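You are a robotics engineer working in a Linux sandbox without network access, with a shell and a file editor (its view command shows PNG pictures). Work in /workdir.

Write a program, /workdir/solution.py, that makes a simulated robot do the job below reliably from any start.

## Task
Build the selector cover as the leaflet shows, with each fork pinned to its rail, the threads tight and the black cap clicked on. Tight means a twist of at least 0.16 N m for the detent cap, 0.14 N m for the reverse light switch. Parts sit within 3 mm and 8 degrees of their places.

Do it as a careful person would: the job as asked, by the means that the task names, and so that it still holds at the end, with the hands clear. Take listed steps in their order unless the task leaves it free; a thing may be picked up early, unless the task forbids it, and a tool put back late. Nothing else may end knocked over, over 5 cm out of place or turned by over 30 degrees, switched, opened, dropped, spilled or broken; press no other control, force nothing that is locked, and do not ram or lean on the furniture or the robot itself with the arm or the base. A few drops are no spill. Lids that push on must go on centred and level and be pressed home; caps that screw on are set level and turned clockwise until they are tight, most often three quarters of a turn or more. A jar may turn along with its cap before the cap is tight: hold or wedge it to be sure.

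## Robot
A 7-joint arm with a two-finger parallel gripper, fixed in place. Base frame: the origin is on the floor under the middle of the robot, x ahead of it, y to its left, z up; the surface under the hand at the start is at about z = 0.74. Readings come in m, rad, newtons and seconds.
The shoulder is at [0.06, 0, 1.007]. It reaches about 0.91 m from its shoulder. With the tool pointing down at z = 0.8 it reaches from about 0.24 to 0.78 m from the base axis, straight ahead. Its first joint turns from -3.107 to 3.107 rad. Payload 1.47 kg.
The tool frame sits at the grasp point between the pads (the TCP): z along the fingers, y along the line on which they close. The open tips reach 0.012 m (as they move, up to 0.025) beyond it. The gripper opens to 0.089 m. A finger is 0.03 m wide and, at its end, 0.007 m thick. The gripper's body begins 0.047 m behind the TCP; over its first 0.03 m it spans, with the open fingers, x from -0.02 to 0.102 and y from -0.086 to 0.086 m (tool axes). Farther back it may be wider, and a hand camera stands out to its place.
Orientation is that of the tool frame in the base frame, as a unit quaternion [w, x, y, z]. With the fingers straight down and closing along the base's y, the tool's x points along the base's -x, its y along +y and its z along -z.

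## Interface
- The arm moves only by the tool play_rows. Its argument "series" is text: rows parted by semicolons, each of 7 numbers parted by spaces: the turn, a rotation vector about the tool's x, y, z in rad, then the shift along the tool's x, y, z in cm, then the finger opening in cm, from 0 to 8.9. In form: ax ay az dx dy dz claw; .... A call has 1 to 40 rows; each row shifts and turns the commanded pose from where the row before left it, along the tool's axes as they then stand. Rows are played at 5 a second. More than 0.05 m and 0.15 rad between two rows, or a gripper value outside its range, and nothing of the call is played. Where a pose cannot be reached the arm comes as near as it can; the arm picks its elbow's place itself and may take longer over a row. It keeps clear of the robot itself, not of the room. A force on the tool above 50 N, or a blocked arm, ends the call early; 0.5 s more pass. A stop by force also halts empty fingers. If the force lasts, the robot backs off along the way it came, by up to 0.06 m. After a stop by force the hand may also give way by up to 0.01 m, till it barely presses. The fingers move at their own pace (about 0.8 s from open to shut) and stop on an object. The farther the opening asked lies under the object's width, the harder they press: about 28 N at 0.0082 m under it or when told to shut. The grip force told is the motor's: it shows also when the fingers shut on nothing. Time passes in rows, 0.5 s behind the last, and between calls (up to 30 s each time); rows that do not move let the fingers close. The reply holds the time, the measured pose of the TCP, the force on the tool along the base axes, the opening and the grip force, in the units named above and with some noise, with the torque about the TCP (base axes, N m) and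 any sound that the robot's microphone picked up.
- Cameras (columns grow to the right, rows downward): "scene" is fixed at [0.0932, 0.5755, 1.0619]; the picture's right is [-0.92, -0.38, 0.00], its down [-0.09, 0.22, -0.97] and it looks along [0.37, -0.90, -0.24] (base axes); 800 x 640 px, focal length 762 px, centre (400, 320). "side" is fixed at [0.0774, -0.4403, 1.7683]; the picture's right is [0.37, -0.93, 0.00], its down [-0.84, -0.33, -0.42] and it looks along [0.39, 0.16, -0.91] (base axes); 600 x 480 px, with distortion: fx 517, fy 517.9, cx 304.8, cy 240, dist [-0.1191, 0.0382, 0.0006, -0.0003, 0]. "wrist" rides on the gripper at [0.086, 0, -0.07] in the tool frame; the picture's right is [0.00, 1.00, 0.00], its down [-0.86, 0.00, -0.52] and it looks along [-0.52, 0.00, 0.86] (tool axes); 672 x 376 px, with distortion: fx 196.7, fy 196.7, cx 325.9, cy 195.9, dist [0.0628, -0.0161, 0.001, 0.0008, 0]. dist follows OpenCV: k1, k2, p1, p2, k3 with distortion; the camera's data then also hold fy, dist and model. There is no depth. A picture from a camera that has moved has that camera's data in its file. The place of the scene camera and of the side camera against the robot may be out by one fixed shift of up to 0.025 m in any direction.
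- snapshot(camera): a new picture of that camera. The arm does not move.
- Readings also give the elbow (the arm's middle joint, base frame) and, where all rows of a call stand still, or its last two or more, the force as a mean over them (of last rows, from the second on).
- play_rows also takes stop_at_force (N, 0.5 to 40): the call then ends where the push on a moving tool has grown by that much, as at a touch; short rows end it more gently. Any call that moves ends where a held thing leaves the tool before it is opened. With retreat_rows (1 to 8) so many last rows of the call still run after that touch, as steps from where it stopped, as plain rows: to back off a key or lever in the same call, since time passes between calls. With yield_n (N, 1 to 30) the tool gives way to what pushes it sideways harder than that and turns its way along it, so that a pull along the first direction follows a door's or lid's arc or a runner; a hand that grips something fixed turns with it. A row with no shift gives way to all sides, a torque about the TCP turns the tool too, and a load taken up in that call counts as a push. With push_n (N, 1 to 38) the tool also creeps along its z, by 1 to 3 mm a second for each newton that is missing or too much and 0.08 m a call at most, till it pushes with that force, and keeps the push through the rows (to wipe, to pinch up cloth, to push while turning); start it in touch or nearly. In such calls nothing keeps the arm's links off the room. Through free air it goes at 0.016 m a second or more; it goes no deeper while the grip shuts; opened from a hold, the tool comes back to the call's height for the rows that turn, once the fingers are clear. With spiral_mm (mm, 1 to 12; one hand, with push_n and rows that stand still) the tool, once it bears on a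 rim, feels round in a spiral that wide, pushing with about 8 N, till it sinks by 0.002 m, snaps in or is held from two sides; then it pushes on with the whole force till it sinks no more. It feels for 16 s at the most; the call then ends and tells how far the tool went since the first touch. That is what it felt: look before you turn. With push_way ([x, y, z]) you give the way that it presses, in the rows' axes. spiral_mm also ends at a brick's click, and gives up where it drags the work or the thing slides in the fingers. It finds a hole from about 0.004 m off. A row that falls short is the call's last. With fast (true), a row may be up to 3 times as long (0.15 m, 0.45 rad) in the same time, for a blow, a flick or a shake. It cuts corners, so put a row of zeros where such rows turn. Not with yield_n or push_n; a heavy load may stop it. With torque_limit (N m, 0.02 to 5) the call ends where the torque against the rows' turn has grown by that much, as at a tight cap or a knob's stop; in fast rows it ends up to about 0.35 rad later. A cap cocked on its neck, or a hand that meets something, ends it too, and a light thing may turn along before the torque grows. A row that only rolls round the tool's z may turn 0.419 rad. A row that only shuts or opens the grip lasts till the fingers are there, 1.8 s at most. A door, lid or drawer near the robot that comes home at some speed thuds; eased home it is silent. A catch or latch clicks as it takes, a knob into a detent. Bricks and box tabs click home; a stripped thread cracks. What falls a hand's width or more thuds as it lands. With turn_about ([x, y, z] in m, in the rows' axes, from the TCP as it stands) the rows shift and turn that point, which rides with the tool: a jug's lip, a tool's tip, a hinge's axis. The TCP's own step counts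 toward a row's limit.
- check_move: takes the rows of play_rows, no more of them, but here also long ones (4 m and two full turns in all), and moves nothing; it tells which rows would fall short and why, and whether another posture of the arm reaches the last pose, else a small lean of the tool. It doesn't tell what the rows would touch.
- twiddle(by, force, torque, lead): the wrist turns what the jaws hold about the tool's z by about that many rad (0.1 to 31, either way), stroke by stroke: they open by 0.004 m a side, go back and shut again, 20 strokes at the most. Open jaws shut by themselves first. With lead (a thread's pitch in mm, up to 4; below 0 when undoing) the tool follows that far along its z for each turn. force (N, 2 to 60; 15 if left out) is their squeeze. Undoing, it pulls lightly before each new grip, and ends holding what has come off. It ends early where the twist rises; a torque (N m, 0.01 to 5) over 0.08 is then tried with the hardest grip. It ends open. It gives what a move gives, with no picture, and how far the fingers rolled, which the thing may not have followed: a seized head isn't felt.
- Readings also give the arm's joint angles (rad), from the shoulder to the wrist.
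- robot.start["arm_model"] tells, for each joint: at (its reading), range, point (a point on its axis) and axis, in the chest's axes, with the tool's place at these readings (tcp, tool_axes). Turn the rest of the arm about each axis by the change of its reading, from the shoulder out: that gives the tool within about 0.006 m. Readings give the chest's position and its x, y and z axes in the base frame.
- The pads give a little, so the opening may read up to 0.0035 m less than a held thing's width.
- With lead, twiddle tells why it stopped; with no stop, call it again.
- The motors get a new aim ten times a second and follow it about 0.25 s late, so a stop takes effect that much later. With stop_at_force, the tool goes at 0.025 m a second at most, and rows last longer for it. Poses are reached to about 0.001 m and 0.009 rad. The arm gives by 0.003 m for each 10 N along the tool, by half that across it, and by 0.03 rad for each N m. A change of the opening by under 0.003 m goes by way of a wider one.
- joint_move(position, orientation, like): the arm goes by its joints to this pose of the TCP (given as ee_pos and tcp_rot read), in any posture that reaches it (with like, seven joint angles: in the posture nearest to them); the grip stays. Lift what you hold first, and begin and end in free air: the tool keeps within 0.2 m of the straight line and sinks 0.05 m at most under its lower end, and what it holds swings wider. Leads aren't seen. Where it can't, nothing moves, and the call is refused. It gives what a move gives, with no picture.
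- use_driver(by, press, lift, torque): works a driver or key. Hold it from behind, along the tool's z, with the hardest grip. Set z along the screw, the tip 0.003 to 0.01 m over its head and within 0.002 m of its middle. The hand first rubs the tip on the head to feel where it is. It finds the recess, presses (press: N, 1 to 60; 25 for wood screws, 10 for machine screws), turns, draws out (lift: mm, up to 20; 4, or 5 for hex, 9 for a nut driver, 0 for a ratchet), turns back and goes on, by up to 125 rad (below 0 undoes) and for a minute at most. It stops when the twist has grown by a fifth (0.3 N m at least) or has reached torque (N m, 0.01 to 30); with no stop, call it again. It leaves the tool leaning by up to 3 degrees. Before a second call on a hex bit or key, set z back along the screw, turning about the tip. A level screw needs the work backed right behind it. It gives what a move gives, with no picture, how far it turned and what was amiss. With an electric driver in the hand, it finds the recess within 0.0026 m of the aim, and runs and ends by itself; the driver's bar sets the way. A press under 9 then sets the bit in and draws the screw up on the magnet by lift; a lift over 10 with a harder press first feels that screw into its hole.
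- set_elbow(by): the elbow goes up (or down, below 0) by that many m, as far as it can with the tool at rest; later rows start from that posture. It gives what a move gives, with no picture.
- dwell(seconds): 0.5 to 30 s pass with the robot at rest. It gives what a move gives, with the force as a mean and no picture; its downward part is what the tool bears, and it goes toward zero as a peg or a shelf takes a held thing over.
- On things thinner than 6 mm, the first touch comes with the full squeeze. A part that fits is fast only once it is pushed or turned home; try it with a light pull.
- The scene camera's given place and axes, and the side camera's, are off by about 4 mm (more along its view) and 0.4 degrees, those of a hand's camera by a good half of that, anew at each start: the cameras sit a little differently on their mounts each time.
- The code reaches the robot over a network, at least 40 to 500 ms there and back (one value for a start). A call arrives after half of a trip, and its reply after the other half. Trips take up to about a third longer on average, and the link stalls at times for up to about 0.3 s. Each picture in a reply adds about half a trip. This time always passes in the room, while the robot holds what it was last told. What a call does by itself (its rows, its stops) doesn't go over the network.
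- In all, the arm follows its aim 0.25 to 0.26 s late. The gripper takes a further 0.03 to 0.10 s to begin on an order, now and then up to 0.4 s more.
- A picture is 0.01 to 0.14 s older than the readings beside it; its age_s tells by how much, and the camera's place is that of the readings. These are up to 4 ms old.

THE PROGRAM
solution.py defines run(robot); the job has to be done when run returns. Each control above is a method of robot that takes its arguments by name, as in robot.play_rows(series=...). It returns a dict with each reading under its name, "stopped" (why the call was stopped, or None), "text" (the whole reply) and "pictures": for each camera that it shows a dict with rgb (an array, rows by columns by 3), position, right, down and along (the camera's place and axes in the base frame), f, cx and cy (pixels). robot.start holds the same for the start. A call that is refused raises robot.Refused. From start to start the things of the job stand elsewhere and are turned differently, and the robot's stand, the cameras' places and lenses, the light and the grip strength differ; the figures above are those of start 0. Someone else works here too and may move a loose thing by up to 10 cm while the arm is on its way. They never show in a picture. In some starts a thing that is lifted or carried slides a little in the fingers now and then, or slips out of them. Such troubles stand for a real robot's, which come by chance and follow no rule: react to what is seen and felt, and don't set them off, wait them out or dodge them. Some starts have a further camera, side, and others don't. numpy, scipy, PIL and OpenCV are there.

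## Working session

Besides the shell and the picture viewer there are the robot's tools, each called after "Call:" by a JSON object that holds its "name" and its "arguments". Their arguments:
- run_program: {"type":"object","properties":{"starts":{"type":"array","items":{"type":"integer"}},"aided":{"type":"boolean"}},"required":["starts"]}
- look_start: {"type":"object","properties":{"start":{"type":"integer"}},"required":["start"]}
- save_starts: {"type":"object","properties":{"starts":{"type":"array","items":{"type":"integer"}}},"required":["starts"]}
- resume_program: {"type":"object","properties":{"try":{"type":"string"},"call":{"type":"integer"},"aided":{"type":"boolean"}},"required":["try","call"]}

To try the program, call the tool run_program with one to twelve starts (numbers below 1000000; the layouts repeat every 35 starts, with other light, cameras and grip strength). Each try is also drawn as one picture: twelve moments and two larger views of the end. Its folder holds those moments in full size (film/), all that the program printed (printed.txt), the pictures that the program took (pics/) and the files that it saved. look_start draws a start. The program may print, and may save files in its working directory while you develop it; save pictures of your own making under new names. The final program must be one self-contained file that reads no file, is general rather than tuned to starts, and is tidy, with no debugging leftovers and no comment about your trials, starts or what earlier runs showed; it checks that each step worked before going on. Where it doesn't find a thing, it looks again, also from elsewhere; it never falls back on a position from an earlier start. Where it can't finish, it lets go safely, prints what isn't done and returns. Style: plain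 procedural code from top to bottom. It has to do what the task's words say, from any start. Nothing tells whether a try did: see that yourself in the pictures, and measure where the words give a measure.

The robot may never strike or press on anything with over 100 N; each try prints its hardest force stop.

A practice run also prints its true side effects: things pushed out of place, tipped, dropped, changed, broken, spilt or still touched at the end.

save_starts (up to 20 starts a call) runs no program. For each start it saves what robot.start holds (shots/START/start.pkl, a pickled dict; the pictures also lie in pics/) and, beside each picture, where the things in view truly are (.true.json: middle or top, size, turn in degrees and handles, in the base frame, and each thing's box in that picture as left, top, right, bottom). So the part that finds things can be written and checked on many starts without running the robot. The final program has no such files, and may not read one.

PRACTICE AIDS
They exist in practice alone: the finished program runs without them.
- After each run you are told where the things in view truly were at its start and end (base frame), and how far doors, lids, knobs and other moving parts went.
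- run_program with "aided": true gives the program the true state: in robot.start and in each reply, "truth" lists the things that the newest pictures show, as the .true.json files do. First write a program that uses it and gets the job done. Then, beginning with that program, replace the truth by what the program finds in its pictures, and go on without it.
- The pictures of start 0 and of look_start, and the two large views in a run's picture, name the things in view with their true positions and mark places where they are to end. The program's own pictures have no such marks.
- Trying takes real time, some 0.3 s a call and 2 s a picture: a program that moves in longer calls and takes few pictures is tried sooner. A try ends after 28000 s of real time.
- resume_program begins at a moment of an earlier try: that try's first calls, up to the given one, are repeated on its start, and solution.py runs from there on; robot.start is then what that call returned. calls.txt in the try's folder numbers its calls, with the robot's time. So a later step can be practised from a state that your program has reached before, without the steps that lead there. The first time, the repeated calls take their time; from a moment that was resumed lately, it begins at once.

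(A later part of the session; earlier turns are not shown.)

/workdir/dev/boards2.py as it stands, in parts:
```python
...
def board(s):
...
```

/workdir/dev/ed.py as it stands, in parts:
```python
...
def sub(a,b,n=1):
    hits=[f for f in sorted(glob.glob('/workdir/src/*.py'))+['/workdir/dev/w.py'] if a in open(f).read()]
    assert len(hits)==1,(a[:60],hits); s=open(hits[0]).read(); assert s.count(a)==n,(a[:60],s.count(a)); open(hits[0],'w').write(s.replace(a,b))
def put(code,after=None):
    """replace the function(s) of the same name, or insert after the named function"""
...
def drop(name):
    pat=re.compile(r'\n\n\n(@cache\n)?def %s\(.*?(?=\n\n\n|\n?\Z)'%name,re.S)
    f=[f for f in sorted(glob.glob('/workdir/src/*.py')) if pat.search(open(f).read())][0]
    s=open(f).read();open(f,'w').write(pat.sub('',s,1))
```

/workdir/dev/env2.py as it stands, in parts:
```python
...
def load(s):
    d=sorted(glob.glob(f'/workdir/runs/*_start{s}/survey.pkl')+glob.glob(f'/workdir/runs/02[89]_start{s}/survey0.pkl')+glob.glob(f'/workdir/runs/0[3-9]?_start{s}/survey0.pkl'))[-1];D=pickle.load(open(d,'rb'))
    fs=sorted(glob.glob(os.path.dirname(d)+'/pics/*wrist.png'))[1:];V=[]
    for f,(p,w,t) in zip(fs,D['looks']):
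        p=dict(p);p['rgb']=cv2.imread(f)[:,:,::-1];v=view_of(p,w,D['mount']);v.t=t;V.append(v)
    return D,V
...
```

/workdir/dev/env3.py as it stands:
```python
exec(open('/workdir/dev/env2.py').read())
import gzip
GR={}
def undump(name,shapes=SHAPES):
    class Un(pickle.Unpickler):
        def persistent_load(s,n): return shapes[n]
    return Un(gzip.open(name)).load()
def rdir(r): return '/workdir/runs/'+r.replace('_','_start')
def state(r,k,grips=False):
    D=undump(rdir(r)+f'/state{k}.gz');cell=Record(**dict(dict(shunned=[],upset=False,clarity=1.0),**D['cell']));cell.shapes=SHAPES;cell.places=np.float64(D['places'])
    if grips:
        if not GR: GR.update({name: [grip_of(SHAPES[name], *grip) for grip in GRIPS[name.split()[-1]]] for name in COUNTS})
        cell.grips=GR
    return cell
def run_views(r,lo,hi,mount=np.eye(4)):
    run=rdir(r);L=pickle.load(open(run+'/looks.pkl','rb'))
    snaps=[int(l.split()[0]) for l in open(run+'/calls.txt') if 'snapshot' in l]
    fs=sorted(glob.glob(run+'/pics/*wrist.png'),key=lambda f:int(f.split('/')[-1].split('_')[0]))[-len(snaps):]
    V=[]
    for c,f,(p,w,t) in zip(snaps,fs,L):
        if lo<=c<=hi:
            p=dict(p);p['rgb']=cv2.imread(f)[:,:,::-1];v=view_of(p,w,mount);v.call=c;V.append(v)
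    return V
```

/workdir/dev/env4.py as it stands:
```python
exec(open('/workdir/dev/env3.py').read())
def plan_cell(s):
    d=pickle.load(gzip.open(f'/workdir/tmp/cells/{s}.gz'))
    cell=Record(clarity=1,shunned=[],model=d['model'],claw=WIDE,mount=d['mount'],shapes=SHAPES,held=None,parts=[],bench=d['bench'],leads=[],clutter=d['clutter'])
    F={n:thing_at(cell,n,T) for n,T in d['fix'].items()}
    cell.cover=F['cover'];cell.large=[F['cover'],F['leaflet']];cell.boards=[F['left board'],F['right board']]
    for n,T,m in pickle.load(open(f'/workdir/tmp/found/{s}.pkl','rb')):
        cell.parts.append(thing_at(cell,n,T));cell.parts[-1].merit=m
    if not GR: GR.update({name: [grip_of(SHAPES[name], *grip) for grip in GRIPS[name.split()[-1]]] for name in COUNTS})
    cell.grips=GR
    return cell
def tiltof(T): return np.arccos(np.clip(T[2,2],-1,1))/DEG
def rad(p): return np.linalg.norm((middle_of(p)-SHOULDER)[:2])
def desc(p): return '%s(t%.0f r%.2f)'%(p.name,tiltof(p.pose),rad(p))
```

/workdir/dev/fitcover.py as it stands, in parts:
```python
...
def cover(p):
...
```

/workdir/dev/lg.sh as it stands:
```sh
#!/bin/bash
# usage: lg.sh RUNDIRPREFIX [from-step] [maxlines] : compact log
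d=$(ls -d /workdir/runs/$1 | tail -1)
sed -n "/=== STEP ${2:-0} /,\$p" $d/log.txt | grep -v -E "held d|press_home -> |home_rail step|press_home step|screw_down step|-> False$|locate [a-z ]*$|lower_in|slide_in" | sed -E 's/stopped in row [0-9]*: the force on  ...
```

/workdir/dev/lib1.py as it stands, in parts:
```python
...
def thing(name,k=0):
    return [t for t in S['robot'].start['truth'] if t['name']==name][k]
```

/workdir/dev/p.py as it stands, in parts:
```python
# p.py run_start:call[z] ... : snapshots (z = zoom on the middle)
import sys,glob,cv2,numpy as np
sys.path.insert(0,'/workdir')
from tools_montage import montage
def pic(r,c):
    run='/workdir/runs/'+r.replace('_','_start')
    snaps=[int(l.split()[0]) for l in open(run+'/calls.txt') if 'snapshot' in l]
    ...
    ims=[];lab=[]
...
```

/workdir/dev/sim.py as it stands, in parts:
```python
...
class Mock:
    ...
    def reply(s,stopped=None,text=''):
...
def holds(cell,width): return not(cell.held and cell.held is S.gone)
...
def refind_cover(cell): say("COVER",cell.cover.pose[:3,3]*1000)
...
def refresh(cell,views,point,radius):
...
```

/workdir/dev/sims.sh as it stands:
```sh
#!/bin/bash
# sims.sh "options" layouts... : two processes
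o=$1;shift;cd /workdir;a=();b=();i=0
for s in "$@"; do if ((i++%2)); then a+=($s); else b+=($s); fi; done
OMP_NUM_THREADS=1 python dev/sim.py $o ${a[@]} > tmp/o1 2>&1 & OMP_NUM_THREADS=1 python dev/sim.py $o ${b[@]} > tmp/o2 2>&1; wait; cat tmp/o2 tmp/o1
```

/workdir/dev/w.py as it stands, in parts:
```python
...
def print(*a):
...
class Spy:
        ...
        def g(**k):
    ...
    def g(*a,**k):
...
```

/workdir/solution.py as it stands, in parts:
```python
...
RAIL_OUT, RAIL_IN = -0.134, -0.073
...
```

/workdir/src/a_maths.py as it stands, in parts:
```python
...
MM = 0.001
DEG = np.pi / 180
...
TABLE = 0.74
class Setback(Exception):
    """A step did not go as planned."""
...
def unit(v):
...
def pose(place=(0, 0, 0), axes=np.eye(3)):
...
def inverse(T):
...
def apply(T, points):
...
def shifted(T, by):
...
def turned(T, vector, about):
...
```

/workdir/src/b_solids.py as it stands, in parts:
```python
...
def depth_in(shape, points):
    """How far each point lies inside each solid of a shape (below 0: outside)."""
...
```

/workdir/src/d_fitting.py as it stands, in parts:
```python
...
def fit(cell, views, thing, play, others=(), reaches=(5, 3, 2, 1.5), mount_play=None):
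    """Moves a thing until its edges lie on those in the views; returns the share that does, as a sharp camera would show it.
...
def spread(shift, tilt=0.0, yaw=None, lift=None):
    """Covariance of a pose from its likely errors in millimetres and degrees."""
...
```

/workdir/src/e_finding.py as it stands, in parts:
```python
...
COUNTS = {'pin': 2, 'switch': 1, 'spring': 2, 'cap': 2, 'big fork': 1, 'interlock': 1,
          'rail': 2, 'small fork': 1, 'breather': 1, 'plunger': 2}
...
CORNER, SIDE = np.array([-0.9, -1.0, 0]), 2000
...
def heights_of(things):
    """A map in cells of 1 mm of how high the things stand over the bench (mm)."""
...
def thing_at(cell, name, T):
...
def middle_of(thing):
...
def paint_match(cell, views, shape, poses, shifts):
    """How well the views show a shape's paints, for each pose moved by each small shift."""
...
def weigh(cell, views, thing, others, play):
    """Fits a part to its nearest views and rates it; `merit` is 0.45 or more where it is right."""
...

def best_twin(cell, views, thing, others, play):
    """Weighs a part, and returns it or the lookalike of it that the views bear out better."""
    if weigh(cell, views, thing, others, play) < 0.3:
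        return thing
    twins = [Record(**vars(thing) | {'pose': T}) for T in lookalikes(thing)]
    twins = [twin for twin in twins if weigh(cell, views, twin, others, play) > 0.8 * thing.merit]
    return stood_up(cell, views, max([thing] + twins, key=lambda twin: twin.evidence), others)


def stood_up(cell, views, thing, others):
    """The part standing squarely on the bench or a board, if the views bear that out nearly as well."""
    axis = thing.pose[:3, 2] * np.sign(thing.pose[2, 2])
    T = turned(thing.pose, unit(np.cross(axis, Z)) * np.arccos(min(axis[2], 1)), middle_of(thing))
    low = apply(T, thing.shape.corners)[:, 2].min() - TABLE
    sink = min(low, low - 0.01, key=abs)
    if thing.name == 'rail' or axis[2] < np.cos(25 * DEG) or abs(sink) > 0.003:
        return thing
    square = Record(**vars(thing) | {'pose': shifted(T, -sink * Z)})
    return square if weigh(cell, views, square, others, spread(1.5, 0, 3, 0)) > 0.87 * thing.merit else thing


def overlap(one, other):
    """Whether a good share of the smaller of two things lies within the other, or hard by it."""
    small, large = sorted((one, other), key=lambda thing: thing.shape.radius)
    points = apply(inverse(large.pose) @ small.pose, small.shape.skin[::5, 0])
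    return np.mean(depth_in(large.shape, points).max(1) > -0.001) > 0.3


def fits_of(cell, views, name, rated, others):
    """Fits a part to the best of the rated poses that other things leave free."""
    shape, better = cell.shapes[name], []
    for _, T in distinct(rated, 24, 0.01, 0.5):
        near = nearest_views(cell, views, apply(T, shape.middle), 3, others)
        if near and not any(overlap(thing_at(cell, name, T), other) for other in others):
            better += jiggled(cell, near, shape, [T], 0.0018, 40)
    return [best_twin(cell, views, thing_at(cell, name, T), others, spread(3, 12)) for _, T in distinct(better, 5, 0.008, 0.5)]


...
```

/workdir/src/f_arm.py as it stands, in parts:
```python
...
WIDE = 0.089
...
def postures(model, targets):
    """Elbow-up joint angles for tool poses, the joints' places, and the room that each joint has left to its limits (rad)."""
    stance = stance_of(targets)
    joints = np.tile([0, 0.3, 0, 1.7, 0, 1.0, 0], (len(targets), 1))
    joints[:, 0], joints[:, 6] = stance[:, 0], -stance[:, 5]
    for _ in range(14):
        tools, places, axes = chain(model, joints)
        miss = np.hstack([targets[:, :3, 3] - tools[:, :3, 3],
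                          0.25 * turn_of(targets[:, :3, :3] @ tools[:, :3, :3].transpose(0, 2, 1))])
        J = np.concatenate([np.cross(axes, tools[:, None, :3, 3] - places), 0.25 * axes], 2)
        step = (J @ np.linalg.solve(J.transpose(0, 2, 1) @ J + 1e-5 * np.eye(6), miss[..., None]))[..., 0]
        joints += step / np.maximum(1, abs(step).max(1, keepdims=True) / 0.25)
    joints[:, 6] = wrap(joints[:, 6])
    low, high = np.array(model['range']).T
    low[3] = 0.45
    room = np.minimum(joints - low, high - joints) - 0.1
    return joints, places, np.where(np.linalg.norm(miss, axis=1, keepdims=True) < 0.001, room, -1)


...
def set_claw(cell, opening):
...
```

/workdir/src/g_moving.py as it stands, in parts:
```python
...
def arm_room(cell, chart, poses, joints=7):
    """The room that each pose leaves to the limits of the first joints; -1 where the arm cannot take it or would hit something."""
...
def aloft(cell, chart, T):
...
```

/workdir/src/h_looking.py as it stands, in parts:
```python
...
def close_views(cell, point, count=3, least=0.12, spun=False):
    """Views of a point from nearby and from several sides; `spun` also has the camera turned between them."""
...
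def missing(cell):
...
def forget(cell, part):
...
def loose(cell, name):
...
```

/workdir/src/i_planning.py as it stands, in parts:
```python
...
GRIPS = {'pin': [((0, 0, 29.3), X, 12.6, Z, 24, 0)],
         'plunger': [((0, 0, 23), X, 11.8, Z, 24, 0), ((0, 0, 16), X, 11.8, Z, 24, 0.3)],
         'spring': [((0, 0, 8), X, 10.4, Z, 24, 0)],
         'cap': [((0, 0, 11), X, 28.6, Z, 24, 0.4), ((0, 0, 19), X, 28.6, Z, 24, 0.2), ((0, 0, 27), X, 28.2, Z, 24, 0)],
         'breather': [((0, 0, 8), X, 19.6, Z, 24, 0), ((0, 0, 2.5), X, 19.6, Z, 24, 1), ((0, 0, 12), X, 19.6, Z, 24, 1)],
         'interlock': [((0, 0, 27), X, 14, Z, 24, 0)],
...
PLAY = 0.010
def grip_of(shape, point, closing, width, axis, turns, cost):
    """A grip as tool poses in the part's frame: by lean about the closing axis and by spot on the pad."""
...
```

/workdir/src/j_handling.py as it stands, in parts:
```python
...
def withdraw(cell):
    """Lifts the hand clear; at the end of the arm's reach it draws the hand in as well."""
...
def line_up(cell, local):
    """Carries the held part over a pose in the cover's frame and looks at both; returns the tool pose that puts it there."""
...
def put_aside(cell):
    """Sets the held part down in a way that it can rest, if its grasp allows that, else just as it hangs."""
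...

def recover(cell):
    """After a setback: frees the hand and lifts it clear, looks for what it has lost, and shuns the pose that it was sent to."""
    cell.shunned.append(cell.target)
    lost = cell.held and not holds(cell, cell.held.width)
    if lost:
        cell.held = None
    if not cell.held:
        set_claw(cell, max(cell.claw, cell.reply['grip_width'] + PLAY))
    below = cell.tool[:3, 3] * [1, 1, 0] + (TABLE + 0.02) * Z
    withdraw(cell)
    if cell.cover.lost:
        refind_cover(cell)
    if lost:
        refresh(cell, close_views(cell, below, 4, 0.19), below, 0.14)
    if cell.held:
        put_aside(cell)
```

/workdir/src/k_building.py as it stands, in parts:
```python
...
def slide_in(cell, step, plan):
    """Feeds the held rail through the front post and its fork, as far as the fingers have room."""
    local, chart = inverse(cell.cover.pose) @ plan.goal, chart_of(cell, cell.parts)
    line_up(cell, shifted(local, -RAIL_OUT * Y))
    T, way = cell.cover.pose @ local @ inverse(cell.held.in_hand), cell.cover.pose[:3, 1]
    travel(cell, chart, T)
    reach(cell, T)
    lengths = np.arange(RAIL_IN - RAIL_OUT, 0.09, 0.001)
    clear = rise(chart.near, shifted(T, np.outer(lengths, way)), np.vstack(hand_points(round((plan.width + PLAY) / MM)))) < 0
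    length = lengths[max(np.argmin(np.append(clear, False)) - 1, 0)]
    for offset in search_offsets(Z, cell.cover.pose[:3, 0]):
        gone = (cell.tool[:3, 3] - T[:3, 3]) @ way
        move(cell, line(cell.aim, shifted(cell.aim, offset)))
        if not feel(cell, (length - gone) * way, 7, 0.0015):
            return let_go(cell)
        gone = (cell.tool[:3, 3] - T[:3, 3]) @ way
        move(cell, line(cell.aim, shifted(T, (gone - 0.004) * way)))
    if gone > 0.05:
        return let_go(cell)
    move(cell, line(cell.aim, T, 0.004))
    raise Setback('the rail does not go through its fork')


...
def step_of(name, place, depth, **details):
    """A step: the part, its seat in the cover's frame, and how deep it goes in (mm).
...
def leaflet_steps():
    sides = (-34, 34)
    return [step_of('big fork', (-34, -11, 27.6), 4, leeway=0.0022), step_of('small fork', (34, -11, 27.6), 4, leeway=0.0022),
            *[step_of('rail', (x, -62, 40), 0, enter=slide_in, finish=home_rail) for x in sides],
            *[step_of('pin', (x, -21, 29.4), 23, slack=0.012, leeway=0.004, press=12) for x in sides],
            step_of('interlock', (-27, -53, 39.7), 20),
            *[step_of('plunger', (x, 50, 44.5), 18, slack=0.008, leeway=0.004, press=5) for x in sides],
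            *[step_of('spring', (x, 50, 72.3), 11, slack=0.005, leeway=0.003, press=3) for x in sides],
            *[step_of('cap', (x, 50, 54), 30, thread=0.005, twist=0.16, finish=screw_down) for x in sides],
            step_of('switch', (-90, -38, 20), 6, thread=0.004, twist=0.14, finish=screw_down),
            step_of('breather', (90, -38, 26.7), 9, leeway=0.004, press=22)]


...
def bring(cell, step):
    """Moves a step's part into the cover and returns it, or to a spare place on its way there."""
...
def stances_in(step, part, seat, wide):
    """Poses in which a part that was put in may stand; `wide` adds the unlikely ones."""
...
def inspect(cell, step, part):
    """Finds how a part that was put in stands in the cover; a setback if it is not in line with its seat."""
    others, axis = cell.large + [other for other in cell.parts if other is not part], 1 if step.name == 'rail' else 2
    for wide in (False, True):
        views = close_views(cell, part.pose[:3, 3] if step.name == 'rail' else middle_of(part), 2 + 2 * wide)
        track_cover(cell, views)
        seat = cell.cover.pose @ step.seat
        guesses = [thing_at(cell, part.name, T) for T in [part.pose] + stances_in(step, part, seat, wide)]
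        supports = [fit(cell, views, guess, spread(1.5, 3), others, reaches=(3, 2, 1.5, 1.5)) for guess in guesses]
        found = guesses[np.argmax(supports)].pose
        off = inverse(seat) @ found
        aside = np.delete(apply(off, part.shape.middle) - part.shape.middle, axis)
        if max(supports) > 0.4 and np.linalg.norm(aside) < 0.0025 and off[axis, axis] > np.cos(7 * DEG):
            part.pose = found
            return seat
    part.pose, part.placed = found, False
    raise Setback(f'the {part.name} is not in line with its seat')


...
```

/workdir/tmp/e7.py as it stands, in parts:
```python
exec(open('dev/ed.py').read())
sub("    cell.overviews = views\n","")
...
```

```bash
cd /workdir && cat >> dev/env4.py <<'E'
def init_cell(s):
    d=pickle.load(gzip.open(f'/workdir/tmp/init/{s}.gz'))
    cell=Record(clarity=1,shunned=[],model=d['model'],claw=WIDE,shapes=SHAPES,held=None,bench=d['bench'],leads=[],clutter=d['clutter'])
    F={n:thing_at(cell,n,T) for n,T in d['fix'].items()}
    cell.cover=F['cover'];cell.large=[F['cover'],F['leaflet']];cell.boards=[F['left board'],F['right board']];cell.parts=[thing_at(cell,n,T) for n,T in d['parts']]
    if not GR: GR.update({name: [grip_of(SHAPES[name], *grip) for grip in GRIPS[name.split()[-1]]] for name in COUNTS})
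    cell.grips=GR
    return cell
def mapview(cell,part,half=70,scale=4):
    H=np.maximum(cell.clutter,heights_of(cell.boards+cell.large+[p for p in cell.parts if p is not part]));img=cv2.cvtColor(np.uint8(np.clip(H*6.,0,255)),cv2.COLOR_GRAY2BGR)
    img[heights_of([part])>0]=(0,0,255);c=((middle_of(part)-CORNER)[:2]/MM).astype(int)
    return cv2.resize(img[c[1]-half:c[1]+half,c[0]-half:c[0]+half][::-1],None,fx=scale,fy=scale,interpolation=cv2.INTER_NEAREST)
E
cat > tmp/q.py <<'E'
exec(open('dev/env4.py').read())
cell=init_cell(32);part=[p for p in cell.parts if p.name=='pin' and p.pose[2,2]<.5][0]
print(part.pose)
exec(open('dev/p.py').read().split("if __name__")[0])
im=pic('031_67',343)[0]
a=mapview(cell,part,50,4);cv2.imwrite('tmp/a.png',np.hstack([a,cv2.resize(im,(715,400))]))
E
python tmp/q.py
```

```text
[[ 0.9766 -0.0851  0.1973  0.2921]
 [ 0.2017  0.0462 -0.9784  0.5234]
 [ 0.0741  0.9953  0.0623  0.7508]
 [ 0.      0.      0.      1.    ]]
```

View /workdir/tmp/a.png

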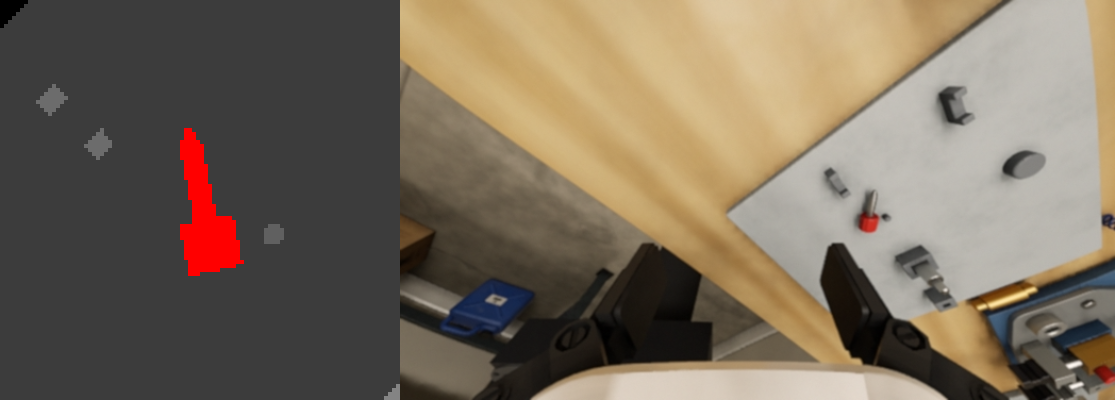

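```bash
cd /workdir && cat > tmp/e.py <<'E'
exec(open('dev/ed.py').read())
sub('''    low[3] = 0.45
''','''    low[[3, 5]] = 0.45, 0.2
''')
sub('''"""Elbow-up joint angles for tool poses, the joints' places, and the room that each joint has left to its limits (rad)."""''','''"""Elbow-up joint angles for tool poses, the joints' places, and each joint's room to its limits or to a straight arm or wrist."""''')
sub('''    line_up(cell, shifted(local, -RAIL_OUT * Y))
''','''    home = aloft(cell, chart, cell.cover.pose @ shifted(local, -RAIL_OUT * Y) @ inverse(cell.held.in_hand))
    line_up(cell, shifted(local, (RAIL_IN * (arm_room(cell, chart, home[None])[0] < 0) - RAIL_OUT) * Y))
''')
sub('''    return stood_up(cell, views, max([thing] + twins, key=lambda twin: twin.evidence), others)''','''    return unsunk(cell, views, stood_up(cell, views, max([thing] + twins, key=lambda twin: twin.evidence), others), others)''')
put('''def stood_up(cell, views, thing, others):
    """The part standing squarely on the bench or a board, if it is in a holder or the views bear that out nearly as well."""
    axis = thing.pose[:3, 2] * np.sign(thing.pose[2, 2])
    T = turned(thing.pose, unit(np.cross(axis, Z)) * np.arccos(min(axis[2], 1)), middle_of(thing))
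    low = apply(T, thing.shape.corners)[:, 2].min() - TABLE
    sink = min(low, low - 0.01, key=abs)
    if thing.name == 'rail' or axis[2] < np.cos(25 * DEG) or abs(sink) > 0.003:
        return thing
    square = Record(**vars(thing) | {'pose': shifted(T, -sink * Z)})
    if thing.name == 'spring' and depth_in_boards(cell, middle_of(square)[None]).max() > -0.007:
        return square
    return square if weigh(cell, views, square, others, spread(1.5, 0, 3, 0)) > 0.87 * thing.merit else thing


def depth_in_boards(cell, points):
    """How deep the points lie in each piece of the boards; the first piece is the plate."""
    return np.max([np.pad(depths, ((0, 0), (0, 20 - depths.shape[1])), constant_values=-1) for depths in
                   (depth_in(board.shape, apply(inverse(board.pose), points)) for board in cell.boards)], 0)


def unsunk(cell, views, thing, others):
    """The part, fitted again on top of the bench or a board if it seems to have sunk into it."""
    corners = apply(thing.pose, thing.shape.corners)
    sunk = max(TABLE - corners[:, 2].min(), depth_in_boards(cell, corners)[:, 0].max())
    if sunk > 0.0012:
        thing.pose = shifted(thing.pose, sunk * Z)
        weigh(cell, views, thing, others, spread(2, 1, 5, 0))
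    return thing''')
drop('depth_in_boards')
put('''def depth_in_boards(cell, points, pieces):
    """How deep the deepest of the points lies in some pieces of the boards; the first piece is the plate."""
    return max(depth_in(board.shape, apply(inverse(board.pose), points))[:, pieces].max() for board in cell.boards)''',after='best_twin')
sub("depth_in_boards(cell, middle_of(square)[None]).max() > -0.007","depth_in_boards(cell, middle_of(square)[None], slice(1, None)) > -0.007")
sub("depth_in_boards(cell, corners)[:, 0].max()","depth_in_boards(cell, corners, 0)")
E
python tmp/e.py; grep -n -A4 "^def depth_in(" src/b_solids.py; cat > tmp/q.py <<'E'
exec(open('dev/env3.py').read())
np.set_printoptions(precision=1,suppress=True)
def show(p): return p.name,middle_of(p)*1000,'tilt %.0f m%.2f low %.1f'%(np.arccos(p.pose[2,2])/DEG,p.merit,1000*apply(p.pose,p.shape.corners)[:,2].min())
for r,k,name,rs in (('031_67',5,'pin',[(338,343),(344,351),(352,361)]),('031_45',10,'spring',[(893,898),(899,909),(914,921),(922,929),(930,937)])):
    cell=state(r,k)
    for lo,hi in rs:
        V=run_views(r,lo,hi,cell.mount);p=loose(cell,name)[0];refresh(cell,V,middle_of(p),0.07);print(r,len(V),[show(p) for p in loose(cell,name)])
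E
python tmp/q.py
```

```text
41:def depth_in(shape, points):
42-    """How far each point lies inside each solid of a shape (below 0: outside)."""
43-    return -np.maximum.reduceat(points @ shape.planes[:, :3].T + shape.planes[:, 3], shape.firsts, axis=-1)
44-
45-
031_67 3 [('pin', array([295.8, 506.4, 755.9]), 'tilt 86 m0.63 low 750.0')]
031_67 3 [('pin', array([295.7, 506.6, 755.8]), 'tilt 87 m0.64 low 749.8')]
031_67 3 [('pin', array([295.4, 506.8, 756.1]), 'tilt 88 m0.65 low 750.0')]
031_45 3 [('spring', array([142.5, 595.1, 757.5]), 'tilt 0 m0.59 low 750.0')]
031_45 3 [('spring', array([141.6, 596.7, 757.5]), 'tilt 0 m0.60 low 750.0')]
031_45 3 [('spring', array([143.1, 594.8, 757.5]), 'tilt 180 m0.56 low 750.0')]
031_45 3 [('spring', array([144. , 597. , 757.5]), 'tilt 0 m0.60 low 750.0')]
031_45 3 [('spring', array([144. , 596.7, 757.5]), 'tilt 0 m0.57 low 750.0')]
```

```bash
cd /workdir && cat > tmp/q.py <<'E'
exec(open('dev/env3.py').read())
import re
steps=leaflet_steps()
def rate(cell,step,V):
    seat=cell.cover.pose@step.seat;part=thing_at(cell,step.name,cell.cover.pose@shifted(step.seat,step.thread*Z));others=cell.large+cell.parts
    G=[thing_at(cell,part.name,T) for T in stances_in(step,part,seat,False)]
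    S=[fit(cell,V,g,spread(1.5,3),others,reaches=(3,2,1.5,1.5)) for g in G];g=G[np.argmax(S)]
    return '%.2f/%.2f'%(max(S),paint_match(cell,V,g.shape,g.pose[None],np.zeros((1,3))).item())
for r in sys.argv[1:]:
    log=open(rdir(r)+'/log.txt').read();calls={}
    for k,blk in enumerate(log.split('=== STEP')[1:]):
        m=re.findall(r'^(\d+) .* inspect ->',blk,re.M)
        if m: calls[k]=int(m[0])
    out=[]
    for k in range(15):
        if k in(2,3) or k not in calls: continue
        cell=state(r,k);j={1:0,5:4,6:5,8:7,10:9,12:11,7:5,9:7,11:9,13:4,14:5,4:3}.get(k)
        full=rate(cell,steps[k],run_views(r,calls[k]-6,calls[k],cell.mount))
        empty=rate(cell,steps[k],run_views(r,calls[j]-6,calls[j],cell.mount)) if j is not None else '-'
        out.append('%s %s|%s'%(steps[k].name[:6],full,empty))
    print(r,'  '.join(out))
E
python tmp/q.py 031_63 031_65 031_66 & python tmp/q.py 031_94 031_67 030_54; wait
```

```text
031_94 big fo 0.73/0.93|-  small  0.70/0.53|0.28/0.18  pin 0.82/0.68|0.03/0.09  pin 0.88/0.71|0.16/0.13  interl 0.75/0.88|0.24/0.06  plunge 0.68/0.46|0.13/0.33  plunge 0.68/0.45|0.16/0.39  spring 0.73/0.90|0.28/0.09  spring 0.42/0.83|0.32/0.11  cap 0.65/0.91|0.26/0.06  cap 0.65/0.90|0.99/0.07  switch 0.59/0.48|0.19/0.34  breath 0.75/0.43|0.32/0.29
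031_67 big fo 0.72/0.84|-  small  0.63/0.53|0.30/0.19  pin 0.87/0.65|0.18/0.06  pin 0.85/0.75|0.12/0.15  interl 0.68/0.85|0.30/0.06  plunge 0.57/0.47|0.00/0.10  plunge 0.79/0.49|0.15/0.44  spring 0.80/0.91|0.48/0.10  spring 0.68/0.85|0.22/0.14  cap 0.63/0.99|0.25/0.06
030_54 big fo 0.71/0.72|-  small  0.68/0.55|0.27/0.22  pin 0.93/0.64|0.21/0.05  pin 0.86/0.72|0.13/0.14  interl 0.72/0.84|0.22/0.07  plunge 0.61/0.46|0.18/0.36  plunge 0.59/0.45|0.21/0.51  spring 0.67/0.88|0.37/0.11  spring 0.68/0.84|0.00/0.12  cap 0.66/0.54|0.23/0.05  cap 0.72/0.68|0.25/0.05  switch 0.59/0.49|0.25/0.34  breath 0.84/0.44|0.35/0.29
031_63 big fo 0.72/0.94|-  small  0.63/0.54|0.23/0.24  pin 0.81/0.55|0.12/0.06  pin 0.92/0.71|0.10/0.15  interl 0.72/0.90|0.17/0.06  plunge 0.67/0.45|0.07/0.30  plunge 0.72/0.51|0.25/0.44  spring 0.50/0.86|0.23/0.10  spring 0.59/0.77|0.36/0.11  cap 0.61/0.99|0.23/0.05  cap 0.63/0.99|0.23/0.06  switch 0.51/0.47|0.24/0.32  breath 0.82/0.40|0.34/0.29
031_65 big fo 0.78/0.91|-  small  0.73/0.55|0.26/0.18  pin 0.80/0.69|0.12/0.04  pin 0.83/0.73|0.15/0.16  interl 0.78/0.88|0.28/0.08  plunge 0.74/0.50|0.98/0.39  plunge 0.66/0.47|0.26/0.40  spring 0.77/0.92|0.30/0.10  spring 0.73/0.77|0.38/0.11  cap 0.68/0.99|0.26/0.05  cap 0.70/0.76|0.19/0.07  switch 0.60/0.45|0.28/0.34  breath 0.72/0.49|0.40/0.29
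031_66 big fo 0.73/0.85|-  small  0.70/0.54|0.19/0.21  pin 0.85/0.63|0.00/0.06  pin 0.86/0.70|0.13/0.16  interl 0.79/0.85|0.28/0.08  plunge 0.58/0.47|0.00/0.42  plunge 0.60/0.49|0.24/0.34  spring 0.65/0.93|0.43/0.09  spring 0.68/0.83|0.25/0.15  cap 0.68/0.80|0.27/0.06  cap 0.71/0.82|0.25/0.05  switch 0.75/0.48|0.24/0.34  breath 0.78/0.41|0.40/0.28
```

```bash
cd /workdir && cat > tmp/e.py <<'E'
exec(open('dev/ed.py').read())
sub('''        if max(supports) > 0.4 and np.linalg.norm(aside) < 0.0025 and off[axis, axis] > np.cos(7 * DEG):
''','''        painted = paint_match(cell, views, part.shape, found[None], np.zeros((1, 3))).item()
        if max(supports) > max(0.4, 0.27 / painted ** 0.5) and np.linalg.norm(aside) < 0.0025 and off[axis, axis] > np.cos(7 * DEG):
''')
put('''def recover(cell):
    """After a setback: frees the hand and lifts it clear. Returns the spot under which a part was lost and not found again."""
    lost = cell.held if cell.held and not holds(cell, cell.held.width) else None
    if lost:
        cell.held = None
    else:
        cell.shunned.append(cell.target)
    if not cell.held:
        set_claw(cell, max(cell.claw, cell.reply['grip_width'] + PLAY))
    below = cell.tool[:3, 3] * [1, 1, 0] + (TABLE + 0.02) * Z
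    withdraw(cell)
    if cell.cover.lost:
        refind_cover(cell)
    if cell.held:
        put_aside(cell)
    if lost:
        refresh(cell, close_views(cell, below, 4, 0.19), below, 0.14)
    return below if lost and lost.name in missing(cell) else None''')
put('''def presumed_in(cell, step, spot):
    """The step's part as it would stand in its seat, if it was lost right over that; it has yet to be seen there."""
    part = thing_at(cell, step.name, cell.cover.pose @ shifted(step.seat, step.thread * Z))
    if step.name == 'rail':
        part.pose = part.pose @ pose(RAIL_IN * Y)
    if spot is None or np.linalg.norm((spot - part.pose[:3, 3])[:2]) > 0.06:
        return None
    part.placed = True
    cell.parts.append(part)
    return part


def carry_out(cell, step):
    """Works at one step of the leaflet till it is seen to be done."""
    part, cell.shunned = None, []
    for _ in range(45):
        try:
            if cell.upset:
                part = presumed_in(cell, step, recover(cell)) or part
            cell.upset = False
            if not (part and part.placed):
                part = bring(cell, step)
            if part and step.finish(cell, step, part, inspect(cell, step, part)):
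                return
        except Setback as setback:
            print(f'{step.name}: {setback}')
            cell.upset = True
            if len(cell.shunned) > 12:
                break
    raise Setback(f'the {step.name} could not be fitted')''',after='inspect')
sub("step_of('cap', (x, 50, 54), 30, thread=0.005,","step_of('cap', (x, 50, 54), 30, leeway=0.004, thread=0.005,")
sub("step_of('switch', (-90, -38, 20), 6, thread=0.004,","step_of('switch', (-90, -38, 20), 6, leeway=0.0025, thread=0.004,")
sub("step_of('interlock', (-27, -53, 39.7), 20)","step_of('interlock', (-27, -53, 39.7), 20, leeway=0.003)")
E
python tmp/e.py; grep -n -A3 "def thing_at" src/e_finding.py; bash dev/lg.sh 031_start45 2 200 | sed -n '/^3[5-9]/,/^4[3-9]/p' | grep -v "STOP force" | head -40; for f in runs/0[23]*/log.txt; do grep -H -B4 "left the tool" $f | grep -v HEARD | tail -3 | sed -E 's/.*runs\/(..._start[0-9]+).log.txt./\1 /; s/ +/ /g' | cut -c1-110 ; done | head -40
```

```text
136:def thing_at(cell, name, T):
137-    return Record(name=name, shape=cell.shapes[name], pose=T, placed=False, merit=0, misses=0, twist=0)
138-
139-
356 608 63 feel -> True tool [34.22 -136.2 63.6 ] F [-0.49 -1.2 0.2 ]
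359 612 63 feel -> True tool [34.01 -136.84 62.8 ] F [-0.21 -0.64 -0.2 ]
362 616 63 feel -> True tool [33.86 -130.62 64.9 ] F [-0.57 -0.71 1.4 ]
365 620 63 feel -> True tool [33.3 -133.3 64 ] F [-1.13 -1.13 0.1 ]
368 623 63 feel -> True tool [34.43 -135.71 63.6 ] F [0.07 -1.91 1.5 ]
371 627 63 feel -> True tool [33.52 -136.48 62.8 ] F [1.06 0.07 0.1 ]
374 632 63 feel -> True tool [35.63 -132.52 64.4 ] F [-0 0.28 0.3 ]
377 635 63 feel -> True tool [32.24 -136.63 62.6 ] F [0.21 -0.64 1.1 ]
380 639 63 feel -> True tool [35.78 -138.18 61.1 ] F [-0.42 -1.7 0.8 ]
383 643 63 feel -> True tool [32.17 -129.2 64.9 ] F [0.14 -0.28 0.3 ]
385 646 63 PRINT rail: the rail does not go through its fork
385 646 63 recover
386 648 64 put_aside
386 648 64 set_down <plan c0.0 lift 0.0 hold [-51.34 -0.04 22.77] r[-62.88 -63.43 -73.18]>
389 650 64 HEARD ['stopped in row 15: the held thing left the tool; the commanded pose is now the measured one']
389 654 64 PRINT rail: the rail slipped out of the fingers
389 654 64 recover
401 669 73 clear_corridor [373 393 780.] tilt 0
413 697 78 locate -> <rail [413 315 755.] tilt 6 m0.58>
413 697 80 next_move -> <plan c4.0 lift 0.0 hold [23 0 21.57] r[123.94 -123.94 7.02]>
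413 697 80 pick_up
416 709 80 PRINT rail: the hand met something on its way down
416 709 80 recover
418 712 80 clear_corridor [373 393 780.] tilt 0
434 734 85 locate -> <rail [413 315 756.] tilt 5 m0.59>
025_start23 270 485 164 shut_on -> w 11.5 f 15 F [-1.6, 0.4, 10.0]
025_start23 271 487 164 slide_in step:rail <plan c0.7 lift 0.0 hold [23. -0. 21.57] r[ 127.05 -127.05 0.5 ]>
025_start23 274 497 164 held d [-0.03 -0.04 -0. ] [-0.02 -0.37 -0.08]
027_start14 704 1167 193 pick_up <plunger [237. 549. 786.] tilt 161 m0.40> <plan c10.6 lift 0.5 hold [-17. -0.
027_start14 711 1185 193 shut_on -> w 11.9 f 23 F [-0.1, -0.8, -0.2]
027_start14 712 1187 193 set_down <plan c10.6 lift 0.5 hold [-17. -0. 7.71] r[ -39.14 10.28 -146.08]>
027_start15 130 224 99 pick_up <small fork [291. 318. 740.] tilt 0 m0.55> <plan c0.5 lift 0.0 hold [-7.17 0. 3
027_start15 137 237 99 shut_on -> w 24.0 f 27 F [-0.8, -0.7, 2.4]
027_start15 138 239 99 lower_in step:small fork <plan c0.5 lift 0.0 hold [-7.17 0. 35.14] r[ 119.27 -119.27 -1
027_start8 299 453 112 pick_up <big fork [351. 398. 750.] tilt 1 m0.60> <plan c2.2 lift 0.0 hold [-15. -0. 32.
027_start8 306 465 113 shut_on -> w 24.2 f 20 F [0.0, 0.3, 1.0]
027_start8 307 466 113 lower_in step:big fork <plan c2.2 lift 0.0 hold [-15. -0. 32.06] r[ 127.28 -127.28 -0. 
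027_start9 479 752 108 pick_up <rail [419. 106. 749.] tilt 4 m0.39> <plan c9.0 lift 0.0 hold [-21.99 0. 12.64]
027_start9 481 764 108 STOP stopped in row 15: the force on the tool changed by as much F [0.5, 0.5, 0.1] left
027_start9 482 765 108 shut_on -> w 19.6 f 18 F [-2.1, 0.8, 0.0]
030_start53 576 886 92 pick_up <cap [415. 492. 750.] tilt 0 m0.66> <plan c0.0 lift 0.0 hold [ 0. -0. 44.9] r[1
030_start53 580 899 92 shut_on -> w 28.8 f 24 F [0.1, 0.2, 0.6]
030_start53 581 901 92 lower_in step:cap <plan c0.0 lift 0.0 hold [ 0. -0. 44.9] r[179.94 4.62 0. ]>
031_start45 385 646 63 recover
031_start45 386 648 64 put_aside
031_start45 386 648 64 set_down <plan c0.0 lift 0.0 hold [-51.34 -0.04 22.77] r[-62.88 -63.43 -73.18]>
031_start67 809 1243 122 STOP stopped in row 37: the force on the tool changed by as much F [1.1, 0.1, 0.0] le
031_start67 809 1243 122 feel -> True tool [ 37.94 45.27 105. ] F [ 0.71 0.85 -0. ]
031_start67 824 1264 122 wiggle -> False n15 [[37.2, 46.1, 104.5, -4.0, -1.2, 1.7]]
031_start68 518 776 79 pick_up <rail [385. 319. 749.] tilt 179 m0.61> <plan c6.1 lift 0.0 hold [45.23 -0. 35.0
031_start68 523 787 79 shut_on -> w 11.4 f 23 F [1.1, -0.3, 1.1]
031_start68 524 788 79 slide_in step:rail <plan c6.1 lift 0.0 hold [45.23 -0. 35.03] r[-11.54 -12.02 89.48]>
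033_start68 536 786 46 pick_up <rail [347. 324. 749.] tilt 178 m0.60> <plan c3.4 lift 0.0 hold [-52. -0. 21.57
033_start68 541 800 46 shut_on -> w 11.9 f 24 F [0.2, -0.4, -0.1]
033_start68 542 802 46 slide_in step:rail <plan c3.4 lift 0.0 hold [-52. -0. 21.57] r[ 0.75 0.75 -90. ]>
```

```bash
cd /workdir && cat > tmp/e.py <<'E'
exec(open('dev/ed.py').read())
sub('''        painted = paint_match(cell, views, part.shape, found[None], np.zeros((1, 3))).item()
        if max(supports) > max(0.4, 0.27 / painted ** 0.5) and np.linalg.norm(aside) < 0.0025 and off[axis, axis] > np.cos(7 * DEG):
            part.pose = found
            return seat
    part.pose, part.placed = found, False
''','''        seen = max(supports) * min(paint_match(cell, views, part.shape, found[None], np.zeros((1, 3))).item(), 0.45) ** 0.5 > 0.27
        if seen and np.linalg.norm(aside) < 0.0025 and off[axis, axis] > np.cos(7 * DEG):
            part.pose = found
            return seat
    part.pose, part.placed = found, False
    if not seen:
        forget(cell, part)
        refresh(cell, views, seat[:3, 3], 0.1)
''')
put('''def on_cover(cell, part):
    return np.all(abs(apply(inverse(cell.cover.pose), middle_of(part))) < (0.115, 0.075, 1))


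def loose(cell, name):
    """The loose parts of a kind, in the order in which to take them."""
    parts = [part for part in cell.parts if part.name == name and not part.placed]
    return sorted(parts, key=lambda part: (not on_cover(cell, part), part.misses - part.merit))''',after='refresh')
E
python tmp/e.py; sed -i 's/^def found_seated.*/def presumed_in(cell,step,spot): return None/' dev/sim.py; timeout 570 bash dev/sims.sh "-s 1 -p 0.15 -m 3" $(seq 0 11)
```

```text
0 ok calls 572 t 56 {'pick_up': 20, 'dislodge': 1} 
     SLIP big fork(t72 r0.49) x1 
     big fork: the big fork slipped out of the fingers x1
2 ok calls 519 t 45 {'pick_up': 19} 
     SLIP small fork(t0 r0.50) x1 
     small fork: the small fork slipped out of the fingers x1 
     SLIP switch(t90 r0.54) x1 
     switch: the switch slipped out of the fingers x1 
     OOR [ 0.5   0.71  0.9  -0.    0.   -2.67] [ 0.5   1.14  0.    0.47 -0.    1.53  2.67] ['<module>', 'run'] x1
4 ok calls 536 t 50 {'pick_up': 17, 'dislodge': 1}
6 ok calls 562 t 49 {'pick_up': 18, 'dislodge': 1} 
     SLIP interlock(t90 r0.42) x1 
     interlock: the interlock slipped out of the fingers x1
8 FAIL calls 528 t 104 {'pick_up': 19, 'dislodge': 15, 'shove_of': 14} 
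     SLIP cap(t91 r0.42) x1 
     rail: the cap slipped out of the fingers x1 
     SLIP switch(t90 r0.64) x1 
     switch: the switch slipped out of the fingers x1 
     switch: there is no way to grip the switch x14 
     Stopped: the switch could not be fitted. Not done: switch, breather. x1
10 ok calls 578 t 76 {'pick_up': 21, 'dislodge': 5}
1 ok calls 525 t 57 {'pick_up': 17, 'dislodge': 2}
3 ok calls 557 t 40 {'pick_up': 18} 
     SLIP pin(t90 r0.67) x1 
     pin: the pin slipped out of the fingers x1
5 ok calls 520 t 34 {'pick_up': 17} 
     SLIP breather(t0 r0.60) x1 
     breather: the breather slipped out of the fingers x2 
     SLIP breather(t0 r0.66) x1
7 FAIL calls 392 t 220 {'pick_up': 1, 'dislodge': 45, 'shove_of': 45} 
     Stopped: the small fork could not be fitted. Not done: small fork, rail, rail, pin, pin, interlock, plunger, plunger, spring, spring, cap, cap, switch x1
9 FAIL calls 101 t 14 {'pick_up': 1, 'dislodge': 14, 'shove_of': 14} 
     SLIP big fork(t72 r0.55) x1 
     big fork: the big fork slipped out of the fingers x1 
     big fork: there is no way to grip the big fork x14 
     Stopped: the big fork could not be fitted. Not done: big fork, small fork, rail, rail, pin, pin, interlock, plunger, plunger, spring, spring, cap, cap x1
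11 ok calls 586 t 49 {'pick_up': 19} 
     SLIP rail(t90 r0.60) x1 
     rail: the rail slipped out of the fingers x2 
     SLIP rail(t90 r0.57) x1
```

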